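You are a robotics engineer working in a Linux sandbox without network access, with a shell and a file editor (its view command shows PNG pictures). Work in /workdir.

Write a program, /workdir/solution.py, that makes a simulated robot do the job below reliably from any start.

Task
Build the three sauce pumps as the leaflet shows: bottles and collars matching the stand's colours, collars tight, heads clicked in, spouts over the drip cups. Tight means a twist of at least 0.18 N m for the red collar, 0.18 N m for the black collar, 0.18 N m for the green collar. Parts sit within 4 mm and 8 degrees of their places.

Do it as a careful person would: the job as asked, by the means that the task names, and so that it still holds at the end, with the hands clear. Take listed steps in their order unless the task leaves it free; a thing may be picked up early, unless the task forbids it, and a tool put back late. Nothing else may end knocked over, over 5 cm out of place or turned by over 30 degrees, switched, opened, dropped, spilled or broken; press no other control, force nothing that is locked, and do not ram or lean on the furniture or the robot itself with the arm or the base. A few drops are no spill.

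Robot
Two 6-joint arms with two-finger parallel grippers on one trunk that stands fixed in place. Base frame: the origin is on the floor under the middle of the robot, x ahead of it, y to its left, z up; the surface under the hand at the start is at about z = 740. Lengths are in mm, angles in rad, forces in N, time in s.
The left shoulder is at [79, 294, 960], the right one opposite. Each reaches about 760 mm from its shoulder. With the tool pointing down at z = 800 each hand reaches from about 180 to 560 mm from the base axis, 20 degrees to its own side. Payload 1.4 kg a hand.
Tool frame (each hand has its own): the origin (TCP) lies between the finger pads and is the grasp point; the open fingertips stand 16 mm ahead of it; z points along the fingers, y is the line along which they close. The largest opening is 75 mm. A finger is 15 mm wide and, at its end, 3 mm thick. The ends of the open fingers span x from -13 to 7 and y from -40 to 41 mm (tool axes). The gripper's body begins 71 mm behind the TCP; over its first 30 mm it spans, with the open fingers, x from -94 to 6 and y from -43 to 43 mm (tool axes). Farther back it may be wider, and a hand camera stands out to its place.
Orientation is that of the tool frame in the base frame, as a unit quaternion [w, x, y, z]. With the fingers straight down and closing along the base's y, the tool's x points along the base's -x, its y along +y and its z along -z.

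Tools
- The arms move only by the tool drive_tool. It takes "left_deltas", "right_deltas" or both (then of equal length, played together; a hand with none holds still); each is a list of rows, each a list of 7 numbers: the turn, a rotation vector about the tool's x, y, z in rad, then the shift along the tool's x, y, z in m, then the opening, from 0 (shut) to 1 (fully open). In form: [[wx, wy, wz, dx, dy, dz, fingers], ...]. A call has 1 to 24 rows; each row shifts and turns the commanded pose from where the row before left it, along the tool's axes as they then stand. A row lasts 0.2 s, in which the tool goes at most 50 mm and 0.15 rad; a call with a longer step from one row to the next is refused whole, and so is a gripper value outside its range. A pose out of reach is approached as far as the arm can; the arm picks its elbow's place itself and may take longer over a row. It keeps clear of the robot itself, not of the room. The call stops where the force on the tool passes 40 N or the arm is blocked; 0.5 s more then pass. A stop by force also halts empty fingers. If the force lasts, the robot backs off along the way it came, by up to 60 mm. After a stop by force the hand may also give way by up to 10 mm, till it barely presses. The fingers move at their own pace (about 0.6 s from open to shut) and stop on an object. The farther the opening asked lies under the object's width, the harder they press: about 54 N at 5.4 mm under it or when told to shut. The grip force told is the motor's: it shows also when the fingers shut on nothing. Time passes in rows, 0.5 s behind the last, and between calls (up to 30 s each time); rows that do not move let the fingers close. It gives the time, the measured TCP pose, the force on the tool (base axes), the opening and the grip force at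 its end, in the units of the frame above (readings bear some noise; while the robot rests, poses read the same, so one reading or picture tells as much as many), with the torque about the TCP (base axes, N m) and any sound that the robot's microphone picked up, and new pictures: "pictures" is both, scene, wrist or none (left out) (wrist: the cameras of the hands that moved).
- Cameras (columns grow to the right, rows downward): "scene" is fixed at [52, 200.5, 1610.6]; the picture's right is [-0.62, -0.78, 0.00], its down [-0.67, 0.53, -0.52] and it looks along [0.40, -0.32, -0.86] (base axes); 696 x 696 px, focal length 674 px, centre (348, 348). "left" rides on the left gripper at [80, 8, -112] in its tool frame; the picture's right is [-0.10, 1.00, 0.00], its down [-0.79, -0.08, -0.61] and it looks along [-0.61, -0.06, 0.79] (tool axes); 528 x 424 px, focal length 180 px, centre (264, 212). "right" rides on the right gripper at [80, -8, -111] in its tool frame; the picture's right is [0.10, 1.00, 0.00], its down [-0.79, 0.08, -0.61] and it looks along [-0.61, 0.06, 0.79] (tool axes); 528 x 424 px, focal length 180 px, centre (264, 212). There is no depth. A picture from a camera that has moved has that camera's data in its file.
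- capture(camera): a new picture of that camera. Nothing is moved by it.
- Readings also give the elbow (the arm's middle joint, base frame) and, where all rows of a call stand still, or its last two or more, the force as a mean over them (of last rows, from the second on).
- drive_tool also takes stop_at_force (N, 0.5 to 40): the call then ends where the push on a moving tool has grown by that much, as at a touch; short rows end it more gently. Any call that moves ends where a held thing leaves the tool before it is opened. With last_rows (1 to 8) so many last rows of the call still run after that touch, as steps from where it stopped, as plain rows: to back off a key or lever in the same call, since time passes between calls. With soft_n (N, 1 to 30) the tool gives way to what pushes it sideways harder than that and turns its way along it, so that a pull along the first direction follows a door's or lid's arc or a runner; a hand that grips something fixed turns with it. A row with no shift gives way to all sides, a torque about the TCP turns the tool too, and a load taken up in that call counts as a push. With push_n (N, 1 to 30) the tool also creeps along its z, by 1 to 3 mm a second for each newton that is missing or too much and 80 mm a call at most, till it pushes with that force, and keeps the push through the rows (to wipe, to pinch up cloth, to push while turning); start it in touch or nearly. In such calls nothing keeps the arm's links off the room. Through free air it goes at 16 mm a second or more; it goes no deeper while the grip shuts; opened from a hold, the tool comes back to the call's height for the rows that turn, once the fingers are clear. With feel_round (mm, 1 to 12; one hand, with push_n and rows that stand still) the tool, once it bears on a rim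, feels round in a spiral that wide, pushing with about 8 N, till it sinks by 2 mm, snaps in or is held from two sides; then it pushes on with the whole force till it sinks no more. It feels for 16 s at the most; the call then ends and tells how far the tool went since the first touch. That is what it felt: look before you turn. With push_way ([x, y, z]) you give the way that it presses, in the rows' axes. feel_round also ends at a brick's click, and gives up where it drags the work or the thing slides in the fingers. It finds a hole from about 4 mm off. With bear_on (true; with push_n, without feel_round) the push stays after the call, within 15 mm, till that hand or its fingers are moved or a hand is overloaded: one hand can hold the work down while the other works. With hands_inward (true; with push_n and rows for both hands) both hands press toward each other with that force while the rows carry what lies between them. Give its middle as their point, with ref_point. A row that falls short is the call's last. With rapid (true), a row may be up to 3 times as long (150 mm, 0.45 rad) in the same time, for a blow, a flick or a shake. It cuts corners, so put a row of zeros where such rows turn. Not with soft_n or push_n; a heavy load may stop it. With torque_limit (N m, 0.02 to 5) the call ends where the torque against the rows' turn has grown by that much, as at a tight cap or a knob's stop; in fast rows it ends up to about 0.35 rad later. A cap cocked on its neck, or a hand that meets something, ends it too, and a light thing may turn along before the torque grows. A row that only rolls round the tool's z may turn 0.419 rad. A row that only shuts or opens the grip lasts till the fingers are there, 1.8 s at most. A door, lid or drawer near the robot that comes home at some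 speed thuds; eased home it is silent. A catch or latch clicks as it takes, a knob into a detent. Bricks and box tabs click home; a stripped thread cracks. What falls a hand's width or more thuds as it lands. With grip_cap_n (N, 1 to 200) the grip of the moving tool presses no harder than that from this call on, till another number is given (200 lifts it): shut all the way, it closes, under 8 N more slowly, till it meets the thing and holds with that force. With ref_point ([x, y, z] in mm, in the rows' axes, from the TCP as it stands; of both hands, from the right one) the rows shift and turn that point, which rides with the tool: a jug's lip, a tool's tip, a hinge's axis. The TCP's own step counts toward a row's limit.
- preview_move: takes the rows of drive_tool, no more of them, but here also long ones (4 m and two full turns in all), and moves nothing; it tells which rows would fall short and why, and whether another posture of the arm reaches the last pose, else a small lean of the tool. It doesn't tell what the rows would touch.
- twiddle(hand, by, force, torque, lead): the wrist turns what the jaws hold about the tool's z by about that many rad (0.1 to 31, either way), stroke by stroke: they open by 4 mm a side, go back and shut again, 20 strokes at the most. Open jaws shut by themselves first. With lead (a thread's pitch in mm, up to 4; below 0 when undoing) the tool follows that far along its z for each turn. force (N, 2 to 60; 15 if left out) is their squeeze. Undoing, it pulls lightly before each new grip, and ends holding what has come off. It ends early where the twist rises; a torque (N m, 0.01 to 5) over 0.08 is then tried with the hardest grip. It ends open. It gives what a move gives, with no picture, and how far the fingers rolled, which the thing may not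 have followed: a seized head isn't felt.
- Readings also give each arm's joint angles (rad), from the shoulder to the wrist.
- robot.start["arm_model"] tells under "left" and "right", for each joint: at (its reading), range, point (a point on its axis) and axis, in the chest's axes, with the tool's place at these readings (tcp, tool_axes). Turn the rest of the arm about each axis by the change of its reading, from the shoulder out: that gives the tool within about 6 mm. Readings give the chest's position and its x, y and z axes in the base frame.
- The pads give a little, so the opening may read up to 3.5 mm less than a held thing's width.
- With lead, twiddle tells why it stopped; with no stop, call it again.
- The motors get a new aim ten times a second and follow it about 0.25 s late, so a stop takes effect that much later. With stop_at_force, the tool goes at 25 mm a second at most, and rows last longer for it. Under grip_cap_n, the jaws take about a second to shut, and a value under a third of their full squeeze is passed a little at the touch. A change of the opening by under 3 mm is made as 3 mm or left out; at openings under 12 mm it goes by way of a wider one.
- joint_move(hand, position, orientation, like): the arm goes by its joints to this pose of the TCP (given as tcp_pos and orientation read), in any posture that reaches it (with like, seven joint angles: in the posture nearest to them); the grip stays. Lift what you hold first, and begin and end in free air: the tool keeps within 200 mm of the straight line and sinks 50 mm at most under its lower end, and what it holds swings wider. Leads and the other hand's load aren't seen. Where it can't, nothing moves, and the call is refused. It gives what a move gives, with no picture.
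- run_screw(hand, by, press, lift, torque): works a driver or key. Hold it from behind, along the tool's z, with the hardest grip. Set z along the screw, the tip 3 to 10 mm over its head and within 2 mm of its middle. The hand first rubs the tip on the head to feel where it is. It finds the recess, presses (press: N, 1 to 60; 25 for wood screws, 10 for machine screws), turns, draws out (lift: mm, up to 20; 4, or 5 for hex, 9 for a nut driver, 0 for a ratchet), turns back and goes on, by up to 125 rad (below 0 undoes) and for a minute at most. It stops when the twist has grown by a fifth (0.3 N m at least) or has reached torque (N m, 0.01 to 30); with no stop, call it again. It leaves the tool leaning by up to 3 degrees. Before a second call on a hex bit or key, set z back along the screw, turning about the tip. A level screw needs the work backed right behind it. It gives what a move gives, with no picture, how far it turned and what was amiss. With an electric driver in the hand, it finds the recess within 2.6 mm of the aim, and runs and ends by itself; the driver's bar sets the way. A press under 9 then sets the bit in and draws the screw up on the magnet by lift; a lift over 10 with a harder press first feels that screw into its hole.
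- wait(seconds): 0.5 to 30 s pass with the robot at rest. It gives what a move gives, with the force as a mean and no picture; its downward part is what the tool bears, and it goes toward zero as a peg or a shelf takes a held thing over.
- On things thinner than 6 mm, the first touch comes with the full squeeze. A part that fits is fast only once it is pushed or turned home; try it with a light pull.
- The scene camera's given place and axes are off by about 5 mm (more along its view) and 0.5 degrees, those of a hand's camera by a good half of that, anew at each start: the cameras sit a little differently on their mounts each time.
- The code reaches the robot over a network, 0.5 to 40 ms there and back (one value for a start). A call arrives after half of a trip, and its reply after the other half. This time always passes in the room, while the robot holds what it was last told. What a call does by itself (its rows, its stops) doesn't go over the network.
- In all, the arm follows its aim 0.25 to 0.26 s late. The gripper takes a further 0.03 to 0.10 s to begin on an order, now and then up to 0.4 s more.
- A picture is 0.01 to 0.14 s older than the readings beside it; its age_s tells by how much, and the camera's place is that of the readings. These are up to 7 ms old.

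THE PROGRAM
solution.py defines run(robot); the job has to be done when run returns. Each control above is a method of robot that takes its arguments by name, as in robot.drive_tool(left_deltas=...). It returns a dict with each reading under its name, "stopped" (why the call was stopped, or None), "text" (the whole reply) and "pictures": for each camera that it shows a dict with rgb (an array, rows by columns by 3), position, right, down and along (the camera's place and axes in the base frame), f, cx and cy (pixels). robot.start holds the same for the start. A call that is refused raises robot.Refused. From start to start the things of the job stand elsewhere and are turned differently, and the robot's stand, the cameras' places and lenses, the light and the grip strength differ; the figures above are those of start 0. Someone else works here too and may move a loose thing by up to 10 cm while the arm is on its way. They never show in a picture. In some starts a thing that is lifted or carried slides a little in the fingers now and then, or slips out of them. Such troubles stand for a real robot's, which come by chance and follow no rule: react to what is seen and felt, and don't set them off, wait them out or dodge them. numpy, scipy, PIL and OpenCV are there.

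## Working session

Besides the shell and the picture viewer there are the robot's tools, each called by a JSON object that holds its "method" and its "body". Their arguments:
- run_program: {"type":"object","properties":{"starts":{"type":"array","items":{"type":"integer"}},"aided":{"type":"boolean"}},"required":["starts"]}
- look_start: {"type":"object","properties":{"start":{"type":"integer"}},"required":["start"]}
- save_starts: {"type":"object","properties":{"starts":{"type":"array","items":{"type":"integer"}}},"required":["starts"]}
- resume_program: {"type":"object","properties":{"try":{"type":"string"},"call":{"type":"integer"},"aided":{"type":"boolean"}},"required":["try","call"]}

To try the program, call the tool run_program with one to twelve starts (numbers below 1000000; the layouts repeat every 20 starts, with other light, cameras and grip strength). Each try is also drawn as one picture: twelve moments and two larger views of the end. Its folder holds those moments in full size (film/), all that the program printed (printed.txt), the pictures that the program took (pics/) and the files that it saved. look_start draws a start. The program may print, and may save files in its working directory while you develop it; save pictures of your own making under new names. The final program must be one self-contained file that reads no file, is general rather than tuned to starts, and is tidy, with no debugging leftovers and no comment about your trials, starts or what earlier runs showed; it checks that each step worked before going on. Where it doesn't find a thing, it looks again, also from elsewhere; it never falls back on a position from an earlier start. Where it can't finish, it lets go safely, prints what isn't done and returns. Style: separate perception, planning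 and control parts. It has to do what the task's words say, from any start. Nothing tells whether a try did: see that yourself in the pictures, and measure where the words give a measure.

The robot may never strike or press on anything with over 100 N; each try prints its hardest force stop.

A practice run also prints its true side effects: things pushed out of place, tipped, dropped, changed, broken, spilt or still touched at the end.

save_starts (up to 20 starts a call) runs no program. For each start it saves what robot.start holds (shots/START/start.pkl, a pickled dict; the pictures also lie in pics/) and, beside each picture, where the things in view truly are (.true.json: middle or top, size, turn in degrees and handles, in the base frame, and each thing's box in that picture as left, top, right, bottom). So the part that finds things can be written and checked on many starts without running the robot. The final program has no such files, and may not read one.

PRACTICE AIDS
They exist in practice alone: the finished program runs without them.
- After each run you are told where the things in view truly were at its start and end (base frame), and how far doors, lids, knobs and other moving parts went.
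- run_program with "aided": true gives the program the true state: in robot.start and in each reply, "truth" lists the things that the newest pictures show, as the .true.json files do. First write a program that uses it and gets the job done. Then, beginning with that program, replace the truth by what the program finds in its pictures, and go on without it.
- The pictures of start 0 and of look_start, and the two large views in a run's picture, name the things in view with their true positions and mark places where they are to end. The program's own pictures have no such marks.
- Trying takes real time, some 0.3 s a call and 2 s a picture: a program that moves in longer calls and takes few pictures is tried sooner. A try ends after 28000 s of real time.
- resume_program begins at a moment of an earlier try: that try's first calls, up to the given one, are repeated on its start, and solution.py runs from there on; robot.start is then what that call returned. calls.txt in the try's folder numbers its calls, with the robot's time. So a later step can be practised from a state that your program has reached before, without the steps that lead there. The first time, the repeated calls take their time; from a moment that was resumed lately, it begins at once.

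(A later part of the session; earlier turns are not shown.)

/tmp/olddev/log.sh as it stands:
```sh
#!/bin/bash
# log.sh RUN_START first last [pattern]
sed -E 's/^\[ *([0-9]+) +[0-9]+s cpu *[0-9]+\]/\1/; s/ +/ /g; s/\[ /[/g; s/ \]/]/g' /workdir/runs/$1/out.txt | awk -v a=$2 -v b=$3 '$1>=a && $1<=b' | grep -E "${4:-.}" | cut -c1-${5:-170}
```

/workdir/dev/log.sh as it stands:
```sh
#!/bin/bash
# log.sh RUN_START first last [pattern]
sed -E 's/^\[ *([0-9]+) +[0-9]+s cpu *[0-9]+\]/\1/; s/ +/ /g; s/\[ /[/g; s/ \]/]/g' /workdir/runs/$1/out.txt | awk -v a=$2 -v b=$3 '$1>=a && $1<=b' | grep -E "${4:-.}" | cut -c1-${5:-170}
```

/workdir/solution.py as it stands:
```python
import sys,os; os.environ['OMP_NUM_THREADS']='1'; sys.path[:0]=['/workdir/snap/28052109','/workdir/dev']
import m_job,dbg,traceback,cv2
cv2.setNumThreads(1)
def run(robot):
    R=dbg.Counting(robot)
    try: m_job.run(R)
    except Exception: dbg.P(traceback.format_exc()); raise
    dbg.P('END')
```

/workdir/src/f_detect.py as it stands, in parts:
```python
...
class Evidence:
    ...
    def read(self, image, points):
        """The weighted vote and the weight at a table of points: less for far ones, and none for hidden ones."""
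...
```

```bash
cd /workdir && cat src/m_job.py src/k_looking.py
```

```text
from l_skills import *

# ======================================================================================================================
# The job
# ======================================================================================================================

MOST_SETBACKS = 9


def lies_far_back(part):
    """Whether a part is behind the rack or behind the board."""
    return part.middle[0] > (RACK_X + 10 if part.middle[1] < -80 else BOARD_HALF[0] - 10)


class Job:
    def __init__(self, robot):
        first = robot.start["pictures"]["scene"]
        self.world = World(find_board(View(first, picture_pose(first))))
        self.control = Controller(robot, self.world)
        self.lookout = Lookout(self.control, np.random.default_rng(0))
        self.hands = Hands(self.lookout)
        self.setbacks = Counter()
        self.farthest_tow = min(-self.world.base_pose[0, 3] - 330, 155)

    def undone(self):
        """The name and the pump of each part that is not done, in the leaflet's order."""
        parts = {task: self.world.seated(*task) for task in itertools.product(FITTINGS, STATION_Y)}
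        return [task for task, part in parts.items() if part is None or not is_done(part)]

    def next_task(self):
        """Within a step, the pump that is farthest from the parts comes first, and one that gave trouble last."""
        undone = self.undone()
        given_up = {colour for name, colour in undone if self.setbacks[name, colour] >= MOST_SETBACKS}
        tasks = [task for task in undone if task[1] not in given_up]
        tasks = [task for task in tasks if task[0] == tasks[0][0]]
        side = sum(np.sign(part.middle[1]) for part in self.world.loose() if tasks and part.kind.name == tasks[0][0])
        return min(tasks, key=lambda task: (self.setbacks[task] // 2, side * STATION_Y[task[1]]), default=None)

    def choose(self, name, colour):
        """A router for the part that is best put in next."""
        def suits(part):
            return part.kind.name == name and part.kind.colour in ("", colour) and part.station is None

        def router_for(part, ignoring=()):
            return self.hands.router(part, berths_in_pump(self.world, part, colour), ignoring)

        for part in [arm.held for arm in self.world.arms if arm.held]:
            if suits(part) and self.setbacks[name, colour] % 2:
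                return router_for(part)
        self.empty_hands()
        if not any(map(suits, self.world.parts)):
            self.lookout.search()
        parts = sorted(filter(suits, self.world.parts), key=lambda part: part.middle[0] - 3 * part.middle[2])
        if not parts:
            self.world.doubted.clear()
            raise Setback(f"no {name} is to be seen")
        return self.easiest(parts, router_for, self.setbacks[name, colour])

    def easiest(self, parts, router_for, setbacks):
        """The router for one of these parts. If all are hard to get at, what is in the way of one is moved first."""
        plans = []
        for router in map(router_for, parts):
            plans.append((router.plan_taking()[0], router))
            if plans[-1][0] < REGRASP_COST:
                break
        cost, router = min(plans, key=lambda plan: plan[0])
        if cost < AWKWARD_COST + 12 - 4 * setbacks:
            return router
        for part, other in itertools.product(parts, self.world.loose()):
            if other is not part and other.distance(apply(part.pose, part.skin), 70).min() < 70:
                if router_for(part, [other]).plan_taking()[0] < min(cost - 4, AWKWARD_COST + 4):
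                    self.hands.set_aside(other, part.middle)
                    return router_for(part)
        for part in filter(lies_far_back, parts):
            if self.world.board_shift() < self.farthest_tow - 20:
                self.draw_board_near(part)
                return router_for(part)
        if cost < NO_WAY:
            return router
        if setbacks % 2:
            self.world.forget(parts[0])
        raise Setback(f"no {parts[0].kind} can be taken", parts[0].middle)

    def draw_board_near(self, part):
        """Slides the board toward the robot, till what is on it no longer keeps the hand from a part on the table."""
        for other in self.world.loose():
            if other.middle[1] < 250 and apply(other.pose, other.kind.corners)[:, 0].min() < -BOARD_HALF[0]:
                self.hands.set_aside(other)
        self.hands.tow_board(-self.farthest_tow * EX, lambda: self.hands.router(part).cost_of_taking() < 4.5)

    def put_board_back(self):
        """One pull undoes the one that drew the board near, and a short one more sets the stand exactly."""
        def stand_is_back():
            return self.world.board_shift(STAND_MIDDLE) < 1.6

        for lead, point, tolerance in ((None, RACK_MIDDLE, 10), (STAND_MIDDLE, STAND_MIDDLE, 2.5)):
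            hands_free = not any(arm.held for arm in self.world.arms)
            if self.world.board_shift(point) > tolerance and self.setbacks["board"] < 6 and hands_free:
                self.setbacks["board"] += 1
                self.attempt(self.hands.tow_board, np.zeros(3), stand_is_back, lead)

    def make_way(self):
        """Picks up early, and sets aside, each part that the pumps would put out of reach once they stand."""
        foreseen = [Part(kind, upright((POCKET_X, y, FITTINGS[kind.name].seat)))
                    for y in STATION_Y.values() for kind in (BOTTLES["red"], TUBE)]

        def shut_in(part):
            return (part.kind.name not in ("drip cup", "bottle") and abs(part.middle[1]) < 195 and part.middle[0] > 0
                    and self.hands.router(part, foreseen=foreseen).cost_of_taking() > 5)

        def router_for(part, ignoring=()):
            return self.hands.router(part, ignoring=ignoring).aim_at_free_places()

        def fetch(part, setbacks):
            self.hands.put_down(self.hands.carry(self.easiest([part], router_for, setbacks)))

        for setbacks in range(3):
            parts = sorted(self.world.loose(), key=lambda part: part.middle[0])
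            if all([self.attempt(self.empty_hands) and self.attempt(fetch, part, setbacks)
                    for part in parts if part in self.world.parts and shut_in(part)]):
                break

    def empty_hands(self):
        """Sets aside what the hands hold. What cannot be carried anywhere is put down where it is."""
        for arm in self.world.arms:
            for _ in range(3):
                if arm.held:
                    self.attempt(self.hands.set_aside, arm.held)
            if arm.held:
                self.hands.lower_and_let_go(arm)

    def level_cups(self):
        """A cup that lies askew on its ring turns in the fingers as they shut, so it is first put down on the flat."""
        for part in self.world.loose():
            if part.kind is CUP and ground(part.middle) == PLATE_Z:
                self.empty_hands()
                self.hands.set_aside(part)

    def do(self, name, colour):
        part = self.world.seated(name, colour)
        P('TASK', name, colour, 'fasten' if part else 'place')  #dbg
        if part is None:
            if name == CUP.name:
                self.attempt(self.level_cups)
            self.hands.insert(self.hands.carry(self.choose(name, colour)), colour)
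        else:
            self.empty_hands()
            (self.hands.click_in if part.kind is HEAD else self.hands.tighten)(part)

    def attempt(self, action, *arguments):
        """Tells whether an action came off, and recovers if not."""
        try:
            action(*arguments)
        except Setback as setback:
            self.recover(setback)
            return False
        return True

    def recover(self, setback):
        """Gets the hands clear and takes stock where the trouble was; a part that is lost meanwhile is looked for too."""
        for _ in range(3):
            P('SETBACK', setback, setback.place)  #dbg
            try:
                self.hands.come_free()
                if setback.place is not None and not any(arm.held for arm in self.world.arms):
                    self.lookout.search(setback.place)
                return
            except Setback as further:
                setback = setback if further.place is None else further

    def build(self):
        while task := self.next_task():
            checkpoint(self, task)  #dbg
            if not self.attempt(self.do, *task):
                self.setbacks[task] += 1
            elif not any(map(lies_far_back, self.world.loose())):
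                self.put_board_back()

    def audit(self):
        """Looks over the stand once more; what has got out of place counts as not done."""
        shown = [part for part in self.world.parts if part.station and part.kind in (CUP, HEAD)]
        if shown:
            views = self.lookout.look_around(np.array([part.middle for part in shown]), 2, (220, 290))
            above = self.lookout.look_from_above()
            for part in shown:
                if part in self.world.parts:
                    self.attempt(self.hands.confirm, part, best_views(views, part, 2) + [above])

    def finish(self):
        """Leaves nothing in the hands, and the hands clear."""
        any(self.attempt(self.empty_hands) for _ in range(3))
        for arm in self.world.arms:
            any(self.attempt(self.control.park, arm) for _ in range(3))

    def run(self):
        self.lookout.survey()
        checkpoint(self, None)  #dbg
        self.make_way()
        self.complete()

    def complete(self):
        for _ in range(3):
            self.build()
            self.put_board_back()
            self.audit()
            if self.next_task() is None:
                break
        self.finish()
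        for name, colour in self.undone():
            print(f"Not done: the {name} of the {colour} pump.")
        if not self.undone():
            print("All three pumps are built.")


def run(robot):
    Job(robot).run()
from j_control import *

# ======================================================================================================================
# Control: looking
# ======================================================================================================================

WORK_LOW, WORK_HIGH = np.array([-232.0, -470, -9]), np.array([262.0, 450, 135])
STRAY = np.array([70.0, 80, 0])
ROOM_LOW, ROOM_HIGH = np.array([-260.0, -560, -6]), np.array([330.0, 660, 230])


def grid_over(low, high, step=40.0):
    x, y = np.meshgrid(np.arange(low[0], high[0] + 1, step), np.arange(low[1], high[1] + 1, step))
    return np.stack([x, y, 0 * x + 10], -1).reshape(-1, 3)


class Lookout:
    """Takes pictures, moving the hands for them where need be, and brings the world's record in line with them."""

    def __init__(self, control, random):
        self.control, self.world, self.random = control, control.world, random
        self.last_view = {}

    def look(self, arm, *unsure):
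        """A hand camera's view, located by what rests in it, the unsure parts aside.

        If it is far from what the readings say, the arm may not be at rest yet, or the board have been pushed.
        """
        for last_try in (False, True):
            expected = arm.tool
            view = self.last_view[arm] = hand_view(self.world, arm, self.control.picture(arm.name), unsure)
            P('  look' if view.located else 'NOT LOCATED', arm.name[0], view.fit.count, view.fit.support, pose_step(expected, arm.tool) * D6)  #dbg
            if last_try or view.located and gap_between(expected, arm.tool)[0] < 5.5:
                return view
            self.control.rest(arm, 3)
            self.look_from_above()

    def glance(self, arm):
        """A hand camera's view, placed by the readings alone."""
        return View(self.control.picture(arm.name), arm.tool @ arm.mount,
                    GRIPPER.bodies(inverse(arm.mount), arm.opening)[:3])

    def look_from_above(self):
        view = scene_view(self.world, self.control.picture("scene"))
        follow_board(self.world, view)
        return view

    def find_mount(self, arm):
        pictures, openings = [], []
        for width in (MAX_OPENING, 25):
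            self.control.set_fingers(arm, width)
            self.control.rest(arm)
            pictures.append(self.control.picture(arm.name))
            openings.append(arm.opening)
        arm.mount = fit_mount(arm, pictures, openings).pose

    def look_around(self, points, count, heights=(160, 240), arms=None, earlier=()):
        """Views of these points from new sides, by whichever hand gets the better ones."""
        views, bodies = [], self.world.bodies()

        def seen_from(view):
            quality = sight_quality(view, points, view.pose, view.covered(view.robot, 8))
            return view.eye, quality * in_sight(bodies, view.eye, points)

        seen = [seen_from(view) for view in earlier]
        for _ in range(count):
            options = [(gain * (1 if joint_way(arm.q, HOME) > 60 else 0.6), arm, q) for arm in arms or self.world.arms
                       for q, gain in plan_look(self.world, arm, self.last_view[arm], points, seen, heights, self.random)]
            for _, arm, q in sorted(options, key=lambda option: -option[0])[:8]:
                try:
                    self.control.go(arm, q)
                except Setback:
                    continue
                view = self.look(arm)
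                seen.append(seen_from(view))
                if view.located:
                    views.append(view)
                break
        return views

    def survey(self):
        """Calibrates the arms and finds the leaflet, the heaps and the parts."""
        world, (left, right) = self.world, self.world.arms
        first = scene_view(world, self.control.robot.start["pictures"]["scene"])
        locate_scene_camera(world, first)
        behind = Shape(UNKNOWN).box((BOARD_HALF[0] + 30, -600, TABLE_Z), (400, 600, 300)).finish()
        beside = Shape(UNKNOWN).box((-300, BOARD_HALF[1] + 70, TABLE_Z), (400, 700, 190)).finish()
        world.unseen = [Body(behind, np.eye(4)), Body(beside, np.eye(4))]
        views = []
        for arm in world.arms:
            self.find_mount(arm)
            views.append(self.look(arm))
        views, points = [view for view in views if view.located], grid_over(WORK_LOW + 40, WORK_HIGH - 30)
        views += self.look_around(points[points[:, 1] > 80], 6, (190, 260), [left], views)
        views += self.look_around(points[points[:, 1] < 200], 2, (190, 260), [right], views)
        views += self.look_around(points[points[:, 1] < 200], 7, (150, 230), [right], views)
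        self.control.park(right)
        views.append(scene_view(world, self.control.picture("scene")))
        locate_scene_camera(world, views[-1])
        first.pose = world.scene_pose
        leaflet = find_leaflet(views + [first])
        world.obstacles, world.unseen = ([leaflet], []) if leaflet else ([], world.unseen[:1])
        find_missing(world, views, WORK_LOW, WORK_HIGH, ["bottle"])
        world.obstacles += find_heaps(world, views + [first], ROOM_LOW, ROOM_HIGH)
        P('SURVEY leaflet', leaflet and leaflet.pose[:3, 3])  #dbg
        self.take_stock(views, points, WORK_LOW, WORK_HIGH, True)

    def take_stock(self, views, points, low, high, whole):
        """Finds the missing parts between two corners, which enclose the whole room or some of it.

        A part that shows only faintly, or one that is nowhere, calls for more views of it and of these points.
        """
        world = self.world
        find_missing(world, views, low, high)
        faint = [part for part in world.parts if part.faint]
        P('FAINT', *[part.kind for part in faint], 'missing', *world.missing())  #dbg
        for part in faint:
            views += self.look_around(part.middle + 20 * STAR, 2, (110, 200), earlier=views)
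        if faint or whole and world.missing():
            views += self.look_around(points, 5 if whole else 1, (110, 200), earlier=views)
            world.parts = [part for part in world.parts if part not in faint]
            find_missing(world, views, low, high)
            P('STOCK missing', *world.missing())  #dbg
        for part in world.parts:
            part.faint = False

    def search(self, place=None):
        """Takes stock anew of the parts about a place, or of all."""
        low, high = WORK_LOW - STRAY, WORK_HIGH + STRAY + self.world.board_shift() * EX
        points = grid_over(low + 80, high - 60)
        if place is not None:
            low, high = np.maximum(place - (160, 160, 400), low), np.minimum(place + (160, 160, 400), high)
            points = grid_over(low + 40, high - 30, 30)
        self.look_from_above()
        views = self.look_around(points, 14 if place is None else 5, (130, 230))
        for arm in self.world.arms:
            self.control.park(arm)
        views.append(self.look_from_above())
        check_loose_parts(self.world, views, low, high + 50 * EZ)
        check_pumps(self.world, views)
        check_springs(self.world, views)
        self.take_stock(views, points, low, high + 50 * EZ, place is None)
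        recognise_seated(self.world)
        P('SEARCHED', place, 'missing', *self.world.missing())  #dbg
```

```bash
cd /workdir && grep -n "^256\|^255\|^254\|^257" runs/051_start218/replies.txt | cut -c1-900 | head; head -c 600 runs/051_start218/replies.txt; ls runs/051_start218/dbg | head -60
```

```text
147:254 drive_tool {} | right joints allow a turn about the tool's z of: [1.92, -2.094]
148:256 drive_tool {} | right joints allow a turn about the tool's z of: [1.92, -2.094] heard: thud stopped in row 8 (right hand): the held thing left the tool; the commanded pose is now the measured one
149:257 drive_tool {} | right joints allow a turn about the tool's z of: [1.92, -2.094]
1 drive_tool {} | left joints allow a turn about the tool's z of: [2.618, -1.571]
2 drive_tool {} | left joints allow a turn about the tool's z of: [2.618, -1.571]
4 drive_tool {} | left joints allow a turn about the tool's z of: [2.618, -1.571]
5 drive_tool {} | left joints allow a turn about the tool's z of: [2.618, -1.571]
8 drive_tool {} | left joints allow a turn about the tool's z of: [2.618, -1.571]
11 drive_tool {} | right joints allow a turn about the tool's z of: [2.793, -1.396]
12 drive_tool {} | right joints allow a turn about the tool's z of: [2.793, -1.396]
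14 drive_tool {} | rig0078_001_refit.jpg
0081_002_refit.jpg
0087_003_held.jpg
0092_004_held.jpg
0102_005_refit.jpg
0106_006_refit.jpg
0110_007_refit.jpg
0114_008_refit.jpg
0117_009_refit.jpg
0123_010_slipped.jpg
0128_011_held.jpg
0138_012_refit.jpg
0142_013_refit.jpg
0145_014_refit.jpg
0151_015_held.jpg
0155_016_held.jpg
0157_017_aim.jpg
0165_018_sits.jpg
0170_019_refit.jpg
0173_020_refit.jpg
0179_021_held.jpg
0183_022_held.jpg
0185_023_aim.jpg
0193_024_sits.jpg
0197_025_refit.jpg
0200_026_refit.jpg
0206_027_held.jpg
0210_028_held.jpg
0212_029_aim.jpg
0220_030_sits.jpg
0224_031_refit.jpg
0228_032_refit.jpg
0242_033_refit.jpg
0242_034_refit.jpg
0246_035_refit.jpg
0249_036_refit.jpg
0255_037_held.jpg
0272_038_refit.jpg
0272_039_refit.jpg
0284_040_refit.jpg
0287_041_refit.jpg
0293_042_held.jpg
0297_043_held.jpg
0299_044_aim.jpg
0301_045_aim.jpg
0310_046_sits.jpg
0314_047_refit.jpg
0318_048_refit.jpg
0321_049_refit.jpg
0327_050_held.jpg
0331_051_held.jpg
0333_052_aim.jpg
0342_053_sits.jpg
0347_054_refit.jpg
0353_055_refit.jpg
0357_056_refit.jpg
0360_057_refit.jpg
0366_058_held.jpg
0371_059_held.jpg
0380_060_refit.jpg
```

```bash
cd /workdir && for r in runs/04[5-9]_start* runs/051_start*; do n=$(grep -c "left the hand" $r/out.txt); t=$(grep -c "thud" $r/replies.txt); if [ "$n" != 0 -o "$t" != 0 ]; then echo $r left=$n thud=$t; grep "left the hand" $r/out.txt | cut -c1-120; fi; done
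```

```text
runs/046_start138 left=1 thud=1
[1204  1510s cpu 174] SETBACK the head has left the hand [-62.27 205.35 184.1 ]
runs/047_start157 left=1 thud=0
[ 347   503s cpu 120] SETBACK the tube has left the hand [-27.78 312.92  36.42]
runs/048_start178 left=1 thud=0
[ 474   599s cpu  86] SETBACK the tube has left the hand [  82.89 -158.66   92.15]
runs/049_start189 left=1 thud=0
[ 483   653s cpu 144] SETBACK the tube has left the hand [-89.24 303.04  54.34]
runs/051_start211 left=1 thud=0
[ 472   712s cpu 189] SETBACK the tube has left the hand [-87.87 128.09  79.16]
runs/051_start218 left=1 thud=1
[ 256   358s cpu  75] SETBACK the green bottle has left the hand [161.48 233.13 244.42]
```

```bash
cd /workdir && dev/log.sh 051_start203 925 1000 'PLAN|SETBACK|TASK|slip|in hand|tow' 190 | head -50; echo; dev/log.sh 051_start203 1140 1290 'PLAN|SETBACK|TASK|slip|in hand|tow' 190 | head -60
```

```text
926 TASK spring black place
926 PLAN take spring [-31.55 -369.66 7.92] 2.87 r(-33,-376,27 w14 tilt40) r(57,-6,159 w14 tilt40)
937 in hand spring [-0.2 -0.29 -0.17 -0.81 0.15 -0.55]
939 slip? 13 0.76 13 0.79 0.18
939 PLAN leave spring [-31.59 -368.9 51.07] 2.27 r(57,-5,158 w14 tilt40)
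943 slip? 3 0.88 3 0.89 0.04
961 TASK spring green place
961 PLAN take spring [253.64 -211.59 7.6] 1000.0
961 SETBACK no way for the spring None
962 TASK spring green place
962 PLAN take spring [253.64 -211.59 7.6] 12.3 r(248,-209,25 w14 tilt51)
973 in hand spring [-0.05 -0.03 0.06 -0.95 0.05 -0.62]
975 slip? 23 0.59 23 0.73 6.42
975 PLAN leave spring [257.13 -212.3 50.33] 2.92 r(50,-79,161 w14 tilt49)
979 slip? 22 0.65 23 0.67 1.01

1151 slip? 52 0.64 50 0.66 1.11
1162 slip? 52 0.63 49 0.67 1.19
1164 PLAN leave head [33.24 98.29 181.01] 1000.0
1164 SETBACK no way for the head None
1165 TASK head red place
1165 PLAN leave head [33.21 98.19 201.31] 9.76 r(31,74,164 w8 tilt91)
1169 slip? 30 0.76 25 0.82 10.56
1177 slip? 31 0.77 31 0.79 1.07
1190 slip? 31 0.75 25 0.78 7.49
1201 slip? 31 0.78 29 0.81 1.08
1208 slip? 30 0.79 31 0.8 0.82
1215 slip? 31 0.8 29 0.81 0.88
1228 slip? 30 0.78 31 0.79 0.86
1230 PLAN leave head [27.07 84.88 182.68] 1000.0
1230 SETBACK no way for the head None
1231 TASK head black place
1231 PLAN leave head [23.77 81.62 201.6] 3.01 r(-105,-72,26 w8 tilt8)
1236 slip? 51 0.7 51 0.72 0.4
1246 PLAN take head [-118.79 -67.5 10.07] 4.8 r(-104,-100,26 w28 tilt21) r(48,-10,163 w28 tilt90)
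1257 in hand head [-0.03 0.02 -0.14 -1.14 -0.07 -0.74]
1259 slip? 52 0.87 51 0.86 0.35
1259 PLAN leave head [-119.12 -67.92 52.66] 2.69 r(49,-9,162 w28 tilt90)
1263 slip? 53 0.8 53 0.82 0.61
1274 slip? 45 0.78 46 0.8 0.35
```

```bash
cd /workdir && cat src/h_grasps.py
```

```text
from g_paths import *

# ======================================================================================================================
# Planning: how a part is taken, and by way of which resting places it gets to its goal
# ======================================================================================================================

PAD_X, FINGER_ROOM, WAYS_IN = -1.0, 6.0, np.array([40.0, 52, 65, 80, 95, 115])
REGRASP_COST, AWKWARD_COST, NO_WAY = 4.0, 16.0, 1e3
MOST_SKEW, DEEPEST = 28 * DEG, 13.0


@dataclass
class Grips:
    """A table of grips: the tool's pose in the part's frame, the width between the pads, and what speaks against it."""
    tools: np.ndarray
    widths: np.ndarray
    costs: np.ndarray
    sites: np.ndarray


def grip_sites(kind):
    """Places to pinch: the point, the closing directions, the width there and a cost."""
    def around(axis, count, span):
        return list(rot_about(axis, np.arange(count) * span / count) @ (EY if axis is not EY else EX))

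    if kind.name == "drip cup":
        return [(on_axis(CUP_HEIGHT - 1), [EY], 2 * CUP_RADIUS, 0)]
    if kind.name == "bottle":
        return [(on_axis(z), [EY], 2 * BOTTLE_HALF, cost) for z, cost in ((68, 0), (54, 0.2), (36, 0.4))] + [
            (on_axis(BOTTLE_HEIGHT - 7), around(EZ, 6, np.pi / 2), 2 * NECK_RADIUS, 0.8)]
    if kind.name == "tube":
        return [(on_axis(z), [EY], 2 * TUBE_RADIUS, cost) for z, cost in ((106, 0), (111, 0.1), (115, 0.5), (80, 0.3))
                ] + [(on_axis(z), [EY], 8, cost) for z, cost in ((48, 1.0), (30, 1.5), (12, 2.0))]
    if kind.name == "collar":
        return [(on_axis(z), [EY], 2 * COLLAR_RADIUS, cost) for z, cost in ((9, 0), (12, 0.6))]
    if kind.name == "spring":
        return [(on_axis(z), [EY], 2 * SPRING_RADIUS, cost) for z, cost in ((28, 0), (22, 0.1), (32, 0.5))]
    knob, spout = on_axis((STEM_HEIGHT + HEAD_HEIGHT) / 2), SPOUT_BEND - SPOUT_ROOT
    return ([(knob + z * EZ, around(EZ, 24, 2 * np.pi), 2 * KNOB_RADIUS, cost) for z, cost in ((1, 0), (-5, 0.6))] +
            [(knob + 10.5 * way, [EZ, -EZ], HEAD_HEIGHT - STEM_HEIGHT, 1.2) for way in (EY, -EY, -EX)] +
            [(SPOUT_ROOT + t * spout, around(unit(spout), 16, 2 * np.pi), 2 * SPOUT_RADIUS, cost)
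             for t, cost in ((0.37, 0.6), (0.62, 1.4))] +
            [(on_axis(16), around(EZ, 12, 2 * np.pi), 2 * STEM_RADIUS, 1.0)])


def misses(kind, tools, points):
    """For each tool pose in a part's frame: whether these points on the hand stay out of the part."""
    placed = apply(tools, points)
    return kind.shape.distance(placed.reshape(-1, 3), 1).reshape(placed.shape[:2]).min(1) > -0.3


def make_grips(kind):
    rows = []
    for site, closings, width, cost in grip_sites(kind):
        for closing, (depth, extra) in itertools.product(closings, ((3, 0), (7, 0.1), (10.5, 0.4), (12.5, 1.2))):
            start = -EZ if abs(closing[2]) < 0.9 else EY
            axes = rot_about(closing, np.arange(24 if kind.turns == 1 else 36) * (15 if kind.turns == 1 else 10) * DEG)
            axes = axes @ axes_from(start - closing * (start @ closing), closing)
            tools = frame(axes, site - axes @ (PAD_X, 0, depth))
            tools = tools[misses(kind, tools, np.vstack([GRIPPER.points(width + 0.5), GRIPPER.finger_points(width + 5)]))]
            fingers = np.vstack([GRIPPER.finger_points(width + gap) for gap in (1, 6, 12)])
            risks = sum(0.8 * ~misses(kind, tools @ shift(error), fingers) for error in 3 * np.array([EX, -EX, EZ]))
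            rows += [(tool, width, cost + extra + risk, site) for tool, risk in zip(tools, risks)]
    return Grips(*map(np.array, zip(*rows)))


GRIP_TABLES = {}


def grips_of(kind):
    if kind.name not in GRIP_TABLES:
        GRIP_TABLES[kind.name] = make_grips(kind)
    return GRIP_TABLES[kind.name]


def symmetries(kind):
    """The motions in a part's own frame that leave it looking the same."""
    count = kind.turns or 30
    turns = upright(np.zeros(3), np.arange(count) * 2 * np.pi / count)
    flip = frame(rot(np.pi * EX), on_axis(SPRING_HEIGHT))
    return np.concatenate([turns, turns @ flip]) if kind is SPRING else turns


@dataclass(eq=False)
class Berth:
    """A pose at which a part lies or may be let go; the straight way down to it is lift long.

    Where something guides the part, this way is the only one. An open berth is a free place on the board.
    """
    pose: np.ndarray
    lift: float = 25.0
    cost: float = 0.0
    guided: bool = False
    open: bool = False


@dataclass
class Hold:
    """One way to take a part from a berth or to leave it there.

    closing is the direction in the part that the pads will draw into line with themselves.
    """
    arm: ArmState
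    berth: Berth
    tool: np.ndarray
    part_pose: np.ndarray
    width: float
    site: np.ndarray
    closing: np.ndarray
    hand_way: np.ndarray = None
    part_way: np.ndarray = None
    opening: float = 0.0


def posture_cost(arm, tools):
    q, room = arm.model.solve(tools)
    return np.where(room > 0.03, 1.5 * (1 - ramp(room, 0.03, 0.3)) ** 2, NO_WAY), q


def crowding(clearance):
    return np.where(clearance > 0.6, 1.5 * (1 - ramp(clearance, 0.6, 5)) ** 2, NO_WAY)


class Table:
    """What each grip costs one arm at one berth, for each of the part's symmetries."""

    def __init__(self, router, arm, berth, grips):
        self.router, self.arm, self.berth, self.grips = router, arm, berth, grips
        self.part_poses = berth.pose @ router.symmetries
        self.costs = np.full((len(grips.tools), len(self.part_poses)), NO_WAY)
        grip, turn = np.nonzero(router.above_ground(berth, grips, self.part_poses))
        tools = self.part_poses[turn] @ grips.tools[grip]
        if len(tools):
            here, _ = posture_cost(arm, tools)
            above, _ = posture_cost(arm, shift(berth.lift * EZ) @ tools)
            slant = 1 + tools[:, 2, 2]
            hooked = 8 * ramp(np.abs(tools[:, 2, 1]), 0.25, 0.6) * berth.guided
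            self.costs[grip, turn] = (here + 0.5 * above + berth.cost + 1.2 * slant + hooked + router.bad_memories(tools)
                                      + 0.8 * np.maximum(-tools[:, 2, 0], 0))
        self.screened, self.holds = np.zeros(self.costs.shape, bool), {}

    def best(self):
        return self.costs.min(1)

    def screen(self, grip, turn, rank):
        """Brings the room about the hand into the cost of a grip and of its rivals; rank is each one's cost elsewhere."""
        if not self.screened[grip, turn]:
            total = np.where(self.screened, np.inf, self.costs + rank[:, None])
            total[grip, turn] = -1
            batch = np.argsort(total, axis=None)[:150]
            grips, turns = np.unravel_index(batch[total.ravel()[batch] < NO_WAY], total.shape)
            tools = self.part_poses[turns] @ self.grips.tools[grips]
            self.costs[grips, turns] += crowding(self.router.hand_clearance(tools, self.grips.widths[grips] + 5))
            self.screened[grips, turns] = True

    def hold(self, grip, turn):
        """Works out the ways to and from a grip, and brings them into its cost."""
        if (grip, turn) not in self.holds:
            pose = self.part_poses[turn]
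            tool = pose @ self.grips.tools[grip]
            hold = Hold(self.arm, self.berth, tool, pose, self.grips.widths[grip], apply(pose, self.grips.sites[grip]),
                        tool[:3, 1])
            self.costs[grip, turn] += self.router.find_ways(hold)
            self.holds[grip, turn] = hold
        return self.holds[grip, turn]


def skewed_width(width, tools, closings):
    """How wide a part is for pads that stand askew to it."""
    return width + 14 * np.sin(angle_between(tools[..., :3, 1], closings))


def hand_points(tools, openings):
    """Points on the hand at tool poses, each with its own opening."""
    side = np.zeros((len(GRIPPER.points(0)), 3))
    side[:2 * len(GRIPPER.finger_skin), 1] = np.repeat([0.5, -0.5], len(GRIPPER.finger_skin))
    local = GRIPPER.points(0) + np.reshape(openings, (-1, 1, 1)) * side
    return local @ np.swapaxes(tools[:, :3, :3], 1, 2) + tools[:, None, :3, 3]


def hand_clearances(tools, openings, bodies, ridges, bulk=3.0):
    """The room about the hand at tool poses. Its body, which lies farther from the tool's point, needs bulk more."""
    points = hand_points(tools, openings)
    thicker = np.where(np.arange(points.shape[1]) < 2 * len(GRIPPER.finger_skin), 0, bulk)
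    room = (clearances(points, bodies, 9) - thicker).min(1)
    free = room > 0
    if free.any():
        openings = np.broadcast_to(openings, len(tools))[free]
        room[free] = np.minimum(room[free], ridge_clearances(tools[free], openings, ridges, 9, bulk - 1) - 1)
    return room


class Router:
    """Plans the grips and resting places by which one part gets to one of its goals.

    It shuns the tool poses that have failed. It plans as if the parts that it is ignoring were gone, and as if the
    foreseen bodies were there.
    """

    def __init__(self, world, part, goals, random, failed=(), ignoring=(), foreseen=()):
        self.world, self.part, self.kind, self.goals, self.random = world, part, part.kind, goals, random
        self.failed, self.dead_ends = failed, []
        self.grips, self.symmetries = grips_of(part.kind), symmetries(part.kind)
        self.bodies = world.bodies([part, *ignoring]) + list(foreseen)
        self.ridges = ridges_of(self.bodies)
        self.loose = [b for b in self.bodies if isinstance(b, Part) and b.station is None]
        self.firm = [b for b in self.bodies if b not in self.loose]
        self.tables, self.ground_cache, self.stops = {}, {}, []

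    def above_ground(self, berth, grips, part_poses):
        """Which grips keep the hand's outermost points above the part's own lowest level."""
        floor = 0.0 if berth.open else TABLE_Z
        key = (id(grips), *np.round(berth.pose[2, :3], 3), round(berth.pose[2, 3] - floor, 1))
        if key not in self.ground_cache:
            up = np.einsum("sj,gjk->gsk", part_poses[:, 2], grips.tools)
            lowest = (up[..., :3] @ GRIPPER.extremes.T).min(-1) + up[..., 3]
            tips = up[..., 3] + up[..., 2] * FINGERTIP - np.abs(up[..., 1]) * (grips.widths[:, None] / 2 + 5)
            self.ground_cache[key] = np.minimum(lowest, tips) > floor + 0.5
        return self.ground_cache[key]

    def bad_memories(self, tools):
        """What it costs that these tool poses are like ones that have failed, or that lead nowhere."""
        def likeness(others, turn, way):
            return sum(np.exp(-norm(pose_step(other, tools) / np.repeat([turn, way], 3)) ** 2) for other in others)

        return 2.5 * likeness(self.failed, 0.35, 15) + 30 * likeness(self.dead_ends, 0.5, 40)

    def hand_clearance(self, tools, openings):
        return hand_clearances(tools, openings, self.bodies, self.ridges)

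    def find_ways(self, hold):
        """Fills in how the open hand and the held part come and go; gives what that adds to the cost."""
        back, own = -hold.tool[:3, 2], Body(self.kind.shape, hold.part_pose)
        steps = np.array([0, 0.1, 0.25, 0.45, 0.7, 1])[:, None]

        def along(way, shares):
            tools = shift(shares * way) @ hold.tool
            posture, q = posture_cost(hold.arm, tools)
            return tools, posture.max() + crowding(link_clearances(hold.arm, q[[0, -1]], self.bodies, 15).min() - 6)

        def far_enough(direction):
            """The shortest way after which the hand may open, shut or rise without meeting the part."""
            for way in WAYS_IN[:, None] * direction:
                tools = shift(way + np.outer((0, 0, 0, 15, 30, 45), EZ)) @ hold.tool
                if own.distance(hand_points(tools, (0, 25, 50, *[span + 10] * 3)).reshape(-1, 3), 12).min() > 10:
                    return [way]
            return []

        options, span = [], skewed_width(hold.width, hold.tool, hold.closing)
        for way, room in itertools.product(sum(map(far_enough, unit([back, back + EZ, EZ])), []), (FINGER_ROOM, 3)):
            opening = min(span + 2 * room, MAX_OPENING)
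            tools, cost = along(way, steps)
            if cost < NO_WAY:
                cost += crowding(self.hand_clearance(tools, opening).min() + 0.5) + 0.1 * (FINGER_ROOM - room)
                cost += crowding(own.distance(hand_points(tools, opening).reshape(-1, 3), 9).min() + 1.5)
                options.append((cost, way, opening))
        hand_cost, hold.hand_way, hold.opening = min(options, key=lambda option: option[0], default=(NO_WAY, None, 0))
        if hand_cost >= NO_WAY:
            return NO_WAY
        options, skin = [], apply(hold.part_pose, self.kind.skin)
        for extra, way in self.part_ways(hold):
            shares = np.linspace(0, 1, int(norm(way) / 7) + 2)[:, None]
            tools, cost = along(way, shares)
            room = self.hand_clearance(tools, hold.width) if cost < NO_WAY else np.zeros(1)
            if room.min() > 0.3:
                cost += max(min(room[0], 5) - room.min(), 0)
                if not hold.berth.guided:
                    swept = skin + (shares * way)[:, None]
                    firm, loose = (clearances(swept, bodies, 8).min(1) for bodies in (self.firm, self.loose))
                    cost += NO_WAY * (firm.min() < min(firm[0], 0) - 1.5 or firm[-1] < 4)
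                    cost += 0.4 * np.clip(min(loose[0], 0) - 1 - loose.min(), 0, 6) + max(8 - firm[3:].min(), 0)
                options.append((cost + extra, way))
                if cost < 0.5:
                    break
        part_cost, hold.part_way = min(options, key=lambda option: option[0], default=(NO_WAY, None))
        return 0.3 * (hand_cost + part_cost) if part_cost < NO_WAY else NO_WAY

    def part_ways(self, hold):
        yield 0, hold.berth.lift * EZ
        if not hold.berth.guided and not hold.berth.open:
            sideways = circle_points(np.zeros(3), EZ, 1, 10)[0]
            yield 1, 45 * unit(EZ - hold.tool[:3, 2])
            yield 2, 22 * unit(EZ - hold.tool[:3, 2])
            yield 2, 18 * EZ
            for length, rise in ((45, 30), (70, 22), (110, 22)):
                for way in sideways[np.argsort(sideways[:, 0])]:
                    yield 1.5 + length / 50, length * way + rise * EZ

    def table(self, arm, berth, grips):
        if (arm, berth, id(grips)) not in self.tables:
            self.tables[arm, berth, id(grips)] = Table(self, arm, berth, grips)
        return self.tables[arm, berth, id(grips)]

    def free_places(self, count, farthest=125):
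        """Berths on the board at which the part may be put down."""
        rests = [up for up in self.kind.rests if up[2] > -0.9 or self.kind.turns == 1]
        rests = [up for up in rests if up[2] < 0.9 or self.kind.name not in ("tube", "head")]
        if self.part.pose[2, 2] > {"collar": -0.7, "bottle": 0.7}.get(self.kind.name, 2):
            rests = rests[:1]
        spots = np.c_[self.random.uniform((-135, -335), (farthest, 335), (1500, 2)), np.zeros(1500)]
        spots = spots[ground(spots) == 0]
        turns = np.array([standing_on(up) for up in rests])[np.arange(len(spots)) % len(rests)]
        turns = rot_about(EZ, self.random.uniform(0, 2 * np.pi, len(spots))) @ turns
        poses = frame(turns, spots - turns @ self.kind.shape.centre)
        corners = apply(poses, self.kind.corners)
        poses = shift(-corners[..., 2].min(1)[:, None] * EZ) @ poses
        poses = poses[(np.abs(corners[..., :2]) < BOARD_HALF - 8).all((1, 2))]
        outline = apply(poses, self.kind.skin[::4])
        room = np.minimum.reduce([body.distance(outline.reshape(-1, 3), 40) for body in self.bodies[1:]])
        room = room.reshape(len(poses), -1).min(1)
        unsteady = 1.5 * (poses[:, 2, 2] < -0.9) + 2.5 * (poses[:, 2, 2] < 0.9) * (self.kind is SPRING)
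        return [Berth(poses[k], cost=0.02 * (40 - room[k]) + unsteady[k], open=True)
                for k in np.argsort(-room * self.random.uniform(0.6, 1, len(room)))[:count] if room[k] > 8]

    def _cheapest(self, grips, arms, first):
        """The cheapest chain of (table, grip, each grip's cost elsewhere) as far as the tables know, and its cost."""
        def lowest(entries):
            costs = np.array([cost for cost, _ in entries])
            return costs.min(0), [entries[k][1] for k in costs.argmin(0)]

        def onward(arm, table_of, stop_costs):
            entries = [(table_of(goal).best(), (goal, None)) for goal in self.goals]
            entries += [(table_of(stop).best() + cost, (stop, rest)) for stop, (cost, rest) in stop_costs.items()]
            return lowest(entries)

        def leaving(berth, ahead):
            options = []
            for arm, (cost, links) in ahead.items():
                rank = cost + self.grips.costs
                total = self.table(arm, berth, self.grips).best() + rank
                options.append((total.min(), arm, total.argmin(), rank, links[total.argmin()]))
            return min(options, key=lambda option: option[0])

        def chain(berth, option):
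            _, arm, grip, rank, link = option
            taken = self.table(arm, berth, self.grips)
            return [(taken, grip, rank)] + arrival(arm, self.grips, grip, link, taken.best() + self.grips.costs)

        def arrival(arm, table, grip, link, rank):
            berth, rest = link
            return [(self.table(arm, berth, table), grip, rank)] + (chain(berth, rest) if rest else [])

        stop_costs, earlier = {}, {}
        for _ in range(3 if self.stops else 1 if first else 0):
            ahead = {arm: onward(arm, lambda b: self.table(arm, b, self.grips), stop_costs) for arm in self.world.arms}
            earlier, stop_costs = stop_costs, {}
            for stop in self.stops:
                option = leaving(stop, ahead)
                stop_costs[stop] = (option[0] + REGRASP_COST, option)
        if first:
            option = leaving(first, {arm: ahead[arm] for arm in arms})
            return option[0], chain(first, option)
        cost, links = onward(arms[0], lambda b: self.table(arms[0], b, grips), earlier)
        return cost[0], arrival(arms[0], grips, 0, links[0], np.zeros(1))

    def _search(self, grips, arms, first, limit):
        """Looks into the most promising chains one by one, till none promises to be much cheaper than the best."""
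        best, best_holds = NO_WAY, []
        for count in range(limit):
            cost, chain = self._cheapest(grips, arms, first)
            if cost >= min(best - 0.05 - 0.01 * count, NO_WAY - 1):
                break
            links = [(table, grip, table.costs[grip].argmin(), rank) for table, grip, rank in chain]
            elsewhere = cost - sum(table.costs[grip, turn] for table, grip, turn, _ in links)

            def total():
                return elsewhere + sum(table.costs[grip, turn] for table, grip, turn, _ in links)

            for table, grip, turn, rank in links:
                if total() < cost + 1:
                    table.screen(grip, turn, rank)
            if total() < cost + 1:
                holds = [table.hold(grip, turn) for table, grip, turn, _ in links if total() < best]
                if total() < best:
                    best, best_holds = total(), holds
        return best, best_holds

    def _plan(self, grips, arms, first):
        best = self._search(grips, arms, first, 150)
        if best[0] > REGRASP_COST + 3 and not self.goals[0].open:
            if best[0] >= NO_WAY or not self.stops:
                self.stops += self.free_places(60)
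            best = min(best, self._search(grips, arms, first, 400), key=lambda result: result[0])
        return best

    def _breed(self, arm, berth):
        """Holds for a tight spot, with their merits: grips of the table that are turned and shifted bit by bit to fit."""
        random, count = self.random, 12000
        grip = random.integers(len(self.grips.tools), size=count)
        poses = berth.pose @ random.choice(self.symmetries, count)
        plain, widths = poses @ self.grips.tools[grip], self.grips.widths[grip]
        sites = (poses @ shift(self.grips.sites[grip]))[:, :3, 3]
        depths = np.sum((sites - plain[:, :3, 3]) * plain[:, :3, 2], -1)
        low, high = np.array([*[-MOST_SKEW] * 3, -4, 0, 3]), np.array([*[MOST_SKEW] * 3, 3, 0, DEEPEST])

        def tools_of(k, genes):
            return frame(plain[k, :3, :3] @ rot(genes[:, :3]), sites[k]) @ shift(-genes[:, 3:])

        def judge(k, genes):
            tools = tools_of(k, genes)
            (q, room), openings = arm.model.solve(tools), skewed_width(widths[k], tools, plain[k, :3, 1]) + 7
            points, skew = hand_points(tools, openings), angle_between(tools[:, :3, 1], plain[k, :3, 1])
            around = clearances(points, self.bodies, 6)
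            own = self.part.distance(points.reshape(-1, 3), 6).reshape(len(k), -1).min(1)
            free = np.min([around.min(1), ridge_clearances(tools, openings, self.ridges, 6) - 1, 2 * own,
                           link_clearances(arm, q, self.bodies, 15) - 6, 100 * (room - 0.025)], 0)
            return (free - 0.004 * np.maximum(3 - around, 0).sum(1) - 8 * skew ** 2 - 9 * (skew > MOST_SKEW)
                    - 0.4 * self.grips.costs[grip[k]] - 0.5 * self.bad_memories(tools))

        genes = np.c_[random.normal(0, 0.12, (count, 3)), np.full(count, PAD_X), np.zeros(count), depths]
        tools = tools_of(np.arange(count), genes)
        k = np.flatnonzero((arm.model.solve(tools)[1] > -0.04) & (apply(tools, GRIPPER.extremes)[..., 2].min(1) > -16))[:700]
        if not len(k):
            return []
        genes, merits = genes[k], judge(k, genes[k])
        for age, survivors in enumerate(np.repeat((48, 30, 18), 6)):
            best = np.argsort(-merits)[:survivors]
            k, genes, merits = k[best], genes[best], merits[best]
            young = np.clip(genes + 0.89 ** age * random.normal(0, (0.12, 0.12, 0.12, 2, 0, 2), (5, len(k), 6)), low, high)
            rivals = np.vstack([merits, judge(np.tile(k, 5), young.reshape(-1, 6)).reshape(5, -1)])
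            genes, merits = np.vstack([genes[None], young])[rivals.argmax(0), np.arange(len(k))], rivals.max(0)
        return [(merit, Hold(arm, berth, tool, poses[j], widths[j], sites[j], plain[j, :3, 1]))
                for merit, j, tool in zip(merits, k, tools_of(k, genes)) if merit > -4]

    def _snatch(self, berth):
        """The cost and the one hold that gets the part out of a tight spot, wherever it goes from there."""
        bred = [entry for arm in self.world.arms for entry in self._breed(arm, berth)]
        return min([(AWKWARD_COST - merit + self.find_ways(hold), [hold]) for merit, hold in bred] + [(NO_WAY, [])],
                   key=lambda plan: plan[0])

    def aim_at_free_places(self, away_from=None):
        """Takes for its goals the free places on the near half of the board, those near a point aside."""
        self.goals = [place for place in self.free_places(90, 20)
                      if away_from is None or norm(place.pose[:3, 3] - away_from) > 130][:50]
        return self

    def cost_of_taking(self):
        """What it costs to lift the part from where it lies, wherever it is to go."""
        berth = berth_of(self.part)
        self.goals = [berth]
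        return self._search(self.grips, self.world.arms, berth, 150)[0] / 2

    def _leads_out(self, hold):
        """Whether the hand, once it has lifted the part, can get it out into the open."""
        arm = copy.copy(hold.arm)
        arm.held, arm.in_hand, arm.opening = self.part, inverse(hold.tool) @ hold.part_pose, hold.width
        arm.q = arm.readings_for(shift(hold.part_way) @ hold.tool)
        return bool(plan_path(Space(arm, self.bodies), HOME))

    def plan_taking(self):
        """The cost and the holds, taking and leaving by turns, from where the part lies."""
        berth = berth_of(self.part)
        for _ in range(4):
            cost, holds = self._plan(self.grips, self.world.arms, berth)
            if cost >= AWKWARD_COST:
                cost, holds = min((cost, holds), self._snatch(berth), key=lambda plan: plan[0])
            if not holds or self._leads_out(holds[0]):
                return cost, holds
            P('  dead end', describe(holds[0]))  #dbg
            self.dead_ends.append(holds[0].tool)
            self.tables.clear()
        return NO_WAY, []

    def plan_leaving(self, arm):
        """The same for a part that the arm holds already. If the fingers are in the way, it is let go from higher up."""
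        held = Grips(inverse(arm.in_hand)[None], np.array([arm.opening + 1]), np.zeros(1), arm.site[None])
        plan = self._plan(held, [arm], None)
        places = self.goals if self.goals[0].open else self.stops
        for rise in (6, 14, 30):
            if not plan[1]:
                places += [replace(place, pose=shift(rise * EZ) @ place.pose, cost=place.cost + rise / 2)
                           for place in self.free_places(40, 20 if self.goals[0].open else 125)]
                plan = self._search(held, [arm], None, 200)
        return plan


def berth_of(part):
    """Where a part lies, and how far it has to go straight up to be free."""
    axis = apply(part.pose, np.outer(np.linspace(0, part.shape.corners[:, 2].max(), 12), EZ))
    holder = {TUBE: (RACK_X, RACK_TOP), SPRING: (PEG_X, PEG_TOP), HEAD: (SOCKET_X, SOCKET_TOP)}.get(part.kind)
    if holder and abs(part.pose[2, 2]) > 0.85:
        x, top = holder
        if any(((norm(axis[:, :2] - (x, y)) < 8) & (np.abs(axis[:, 2] - top) < 8)).any() for y in HOLDER_YS):
            return Berth(part.pose, top + 14 - axis[:, 2].min(), guided=True)
    if any(norm(part.middle[:2] - (POCKET_X, y)) < 30 for y in STATION_Y.values()):
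        lowest = apply(part.pose, part.kind.corners)[:, 2].min()
        return Berth(part.pose, max(FITTINGS[part.kind.name].mouth + 14 - lowest, 25), guided=True)
    return Berth(part.pose, 45.0)
```

```bash
cd /workdir && cat dev/mk.py && python dev/mk.py final /tmp/final.py && wc /tmp/final.py && awk 'length>120{print FILENAME": "FNR": "length}' /tmp/final.py | wc -l && awk 'length>124{print FNR": "length": "$0}' /tmp/final.py; grep -n "#" /tmp/final.py | grep -v "====" | head -80
```

```text
"""mk.py dev            -> solution.py = one file with debug lines (snapshot of src)
mk.py resume RUN CALL -> the same, starting from a checkpoint
mk.py final          -> the self-contained program"""
import sys,glob,re
mode=sys.argv[1]; out=[]
for k,f in enumerate(sorted(glob.glob('/workdir/src/*.py'))):
    t=open(f).read()
    if k: t=re.sub(r'^from \w+ import \*\n','',t,count=1)
    if mode=='final': t=''.join(l for l in t.splitlines(True) if not l.rstrip().endswith('#dbg'))
    out.append(t.strip('\n')+'\n')
if mode=='final': text='\n\n'.join(out)
else:
    import os,shutil,time
    d=f"/workdir/snap/{time.strftime('%d%H%M%S')}"; os.makedirs(d); [shutil.copy(f,d) for f in glob.glob('/workdir/src/*.py')]
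    text=f"import sys,os; os.environ['OMP_NUM_THREADS']='1'; sys.path[:0]=['{d}','/workdir/dev']\nimport m_job,dbg,traceback,cv2\ncv2.setNumThreads(1)\n"
    body="m_job.run(R)" if mode=='dev' else f"dbg.restore('/workdir/runs/{sys.argv[2]}/cp/{sys.argv[3]}.pkl',R).{sys.argv[4] if len(sys.argv)>4 else 'complete()'}"
    text+=f"def run(robot):\n    R=dbg.Counting(robot)\n    try: {body}\n    except Exception: dbg.P(traceback.format_exc()); raise\n    dbg.P('END')\n"
open(sys.argv[2] if mode=='final' and len(sys.argv)>2 else '/workdir/solution.py','w').write(text)
  3672  21735 185782 /tmp/final.py
35
1739: 125:     fit = fit_body(views, part, [body for body in world.all_but(part) if body not in along], covariance, FINE, centre, along)
1917: 126:                 world.parts = [part for part in world.parts if part.kind is not SPRING or norm(part.middle - seat.middle) > 9]
2107: 127:                 heapq.heappush(frontier, (ranks[k], count * len(steps) + k, tolls[k], rooms[k], tool, tools[k], path + [q[k]]))
2580: 125:         k = np.flatnonzero((arm.model.solve(tools)[1] > -0.04) & (apply(tools, GRIPPER.extremes)[..., 2].min(1) > -16))[:700]
2788: 142:             options.append((total.min() + 0.5 * tilt + 6 * max(tilt - 45 * DEG, 0) + 0.03 * depth, arm, grips[first], angles[total.argmin()]))
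3287: 125:         mouth, depth = world.spot(part.kind.name, colour, fitting.mouth), fitting.mouth - fitting.tip - hold.berth.pose[2, 3]
22:# Geometry
298:# Models. All poses from here on are in the board's frame: its origin is the middle of the board's top.
544:# In the leaflet's order.
555:# Cuts through a finger from its tip back: z, its front and rear x, and its inner and outer face beyond the half opening.
624:# Kinematics, and the difference between an arm's readings and where it truly is
633:# The robot keeps these balls on its hand, as point and radius, off its chassis and the columns under its shoulders.
832:# Perception: pictures, and fitting models to their edges
1155:# Perception: what is known of the room, and where the hands' cameras are in it
1281:# Perception: finding the loose things
1692:# Perception: keeping track of the parts that are known
1932:# Planning: clearances, paths and places to look from
2172:# Planning: how a part is taken, and by way of which resting places it gets to its goal
2659:# Planning: where parts go in the pumps, and the strokes that turn them there
2802:# Control
2985:# Control: looking
3124:# Control: handling the parts
3464:# The job
```

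```bash
cd /workdir && cat > dev/unused.py <<'E'
import ast,sys,re,collections
src=open(sys.argv[1]).read(); t=ast.parse(src)
names=collections.Counter(re.findall(r'[A-Za-z_][A-Za-z_0-9]*',src))
defs=[]
for n in ast.walk(t):
    if isinstance(n,(ast.FunctionDef,ast.ClassDef)): defs.append((n.name,n.lineno))
    if isinstance(n,(ast.Import,ast.ImportFrom)):
        for a in n.names: defs.append(((a.asname or a.name).split('.')[0],n.lineno))
for n in t.body:
    if isinstance(n,ast.Assign):
        for x in n.targets:
            for y in ast.walk(x):
                if isinstance(y,ast.Name): defs.append((y.id,n.lineno))
for d,l in defs:
    if names[d]<2 and not d.startswith('__'): print('unused',d,l)
top=collections.Counter()
for n in t.body:
    if isinstance(n,(ast.FunctionDef,ast.ClassDef)): top[n.name]+=1
    if isinstance(n,ast.Assign):
        for x in n.targets:
            for y in ast.walk(x):
                if isinstance(y,ast.Name) and isinstance(y.ctx,ast.Store): top[y.id]+=1
print('twice',[k for k,v in top.items() if v>1])
for f in ast.walk(t):
    if isinstance(f,ast.FunctionDef):
        st={x.id for x in ast.walk(f) if isinstance(x,ast.Name) and isinstance(x.ctx,ast.Store)}|{a.arg for a in f.args.args}
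        ld={x.id for x in ast.walk(f) if isinstance(x,ast.Name) and isinstance(x.ctx,ast.Load)}
        u=st-ld-{'_','self'}
        if u: print('unused local',f.name,f.lineno,u)
import builtins
known=set(top)|{d for d,_ in defs}|set(dir(builtins))
for f in t.body:
    loc={x.id for x in ast.walk(f) if isinstance(x,ast.Name) and isinstance(x.ctx,ast.Store)}|{x.arg for x in ast.walk(f) if isinstance(x,ast.arg)}|{x.name for x in ast.walk(f) if isinstance(x,ast.ExceptHandler)}
    for x in ast.walk(f):
        if isinstance(x,ast.Name) and isinstance(x.ctx,ast.Load) and x.id not in loc|known: print('undefined',x.id,x.lineno)
attrs=collections.Counter(x.attr for x in ast.walk(t) if isinstance(x,ast.Attribute) and isinstance(x.ctx,ast.Load))
for x in ast.walk(t):
    if isinstance(x,ast.Attribute) and isinstance(x.ctx,ast.Store) and not attrs[x.attr]: print('attr never read',x.attr,x.lineno)
E
python dev/unused.py /tmp/final.py
```

```text
twice []
unused local plan_leaving 2631 {'places'}
unused local carry 3227 {'cost'}
unused local onward 2489 {'arm'}
attr never read fit 1242
```

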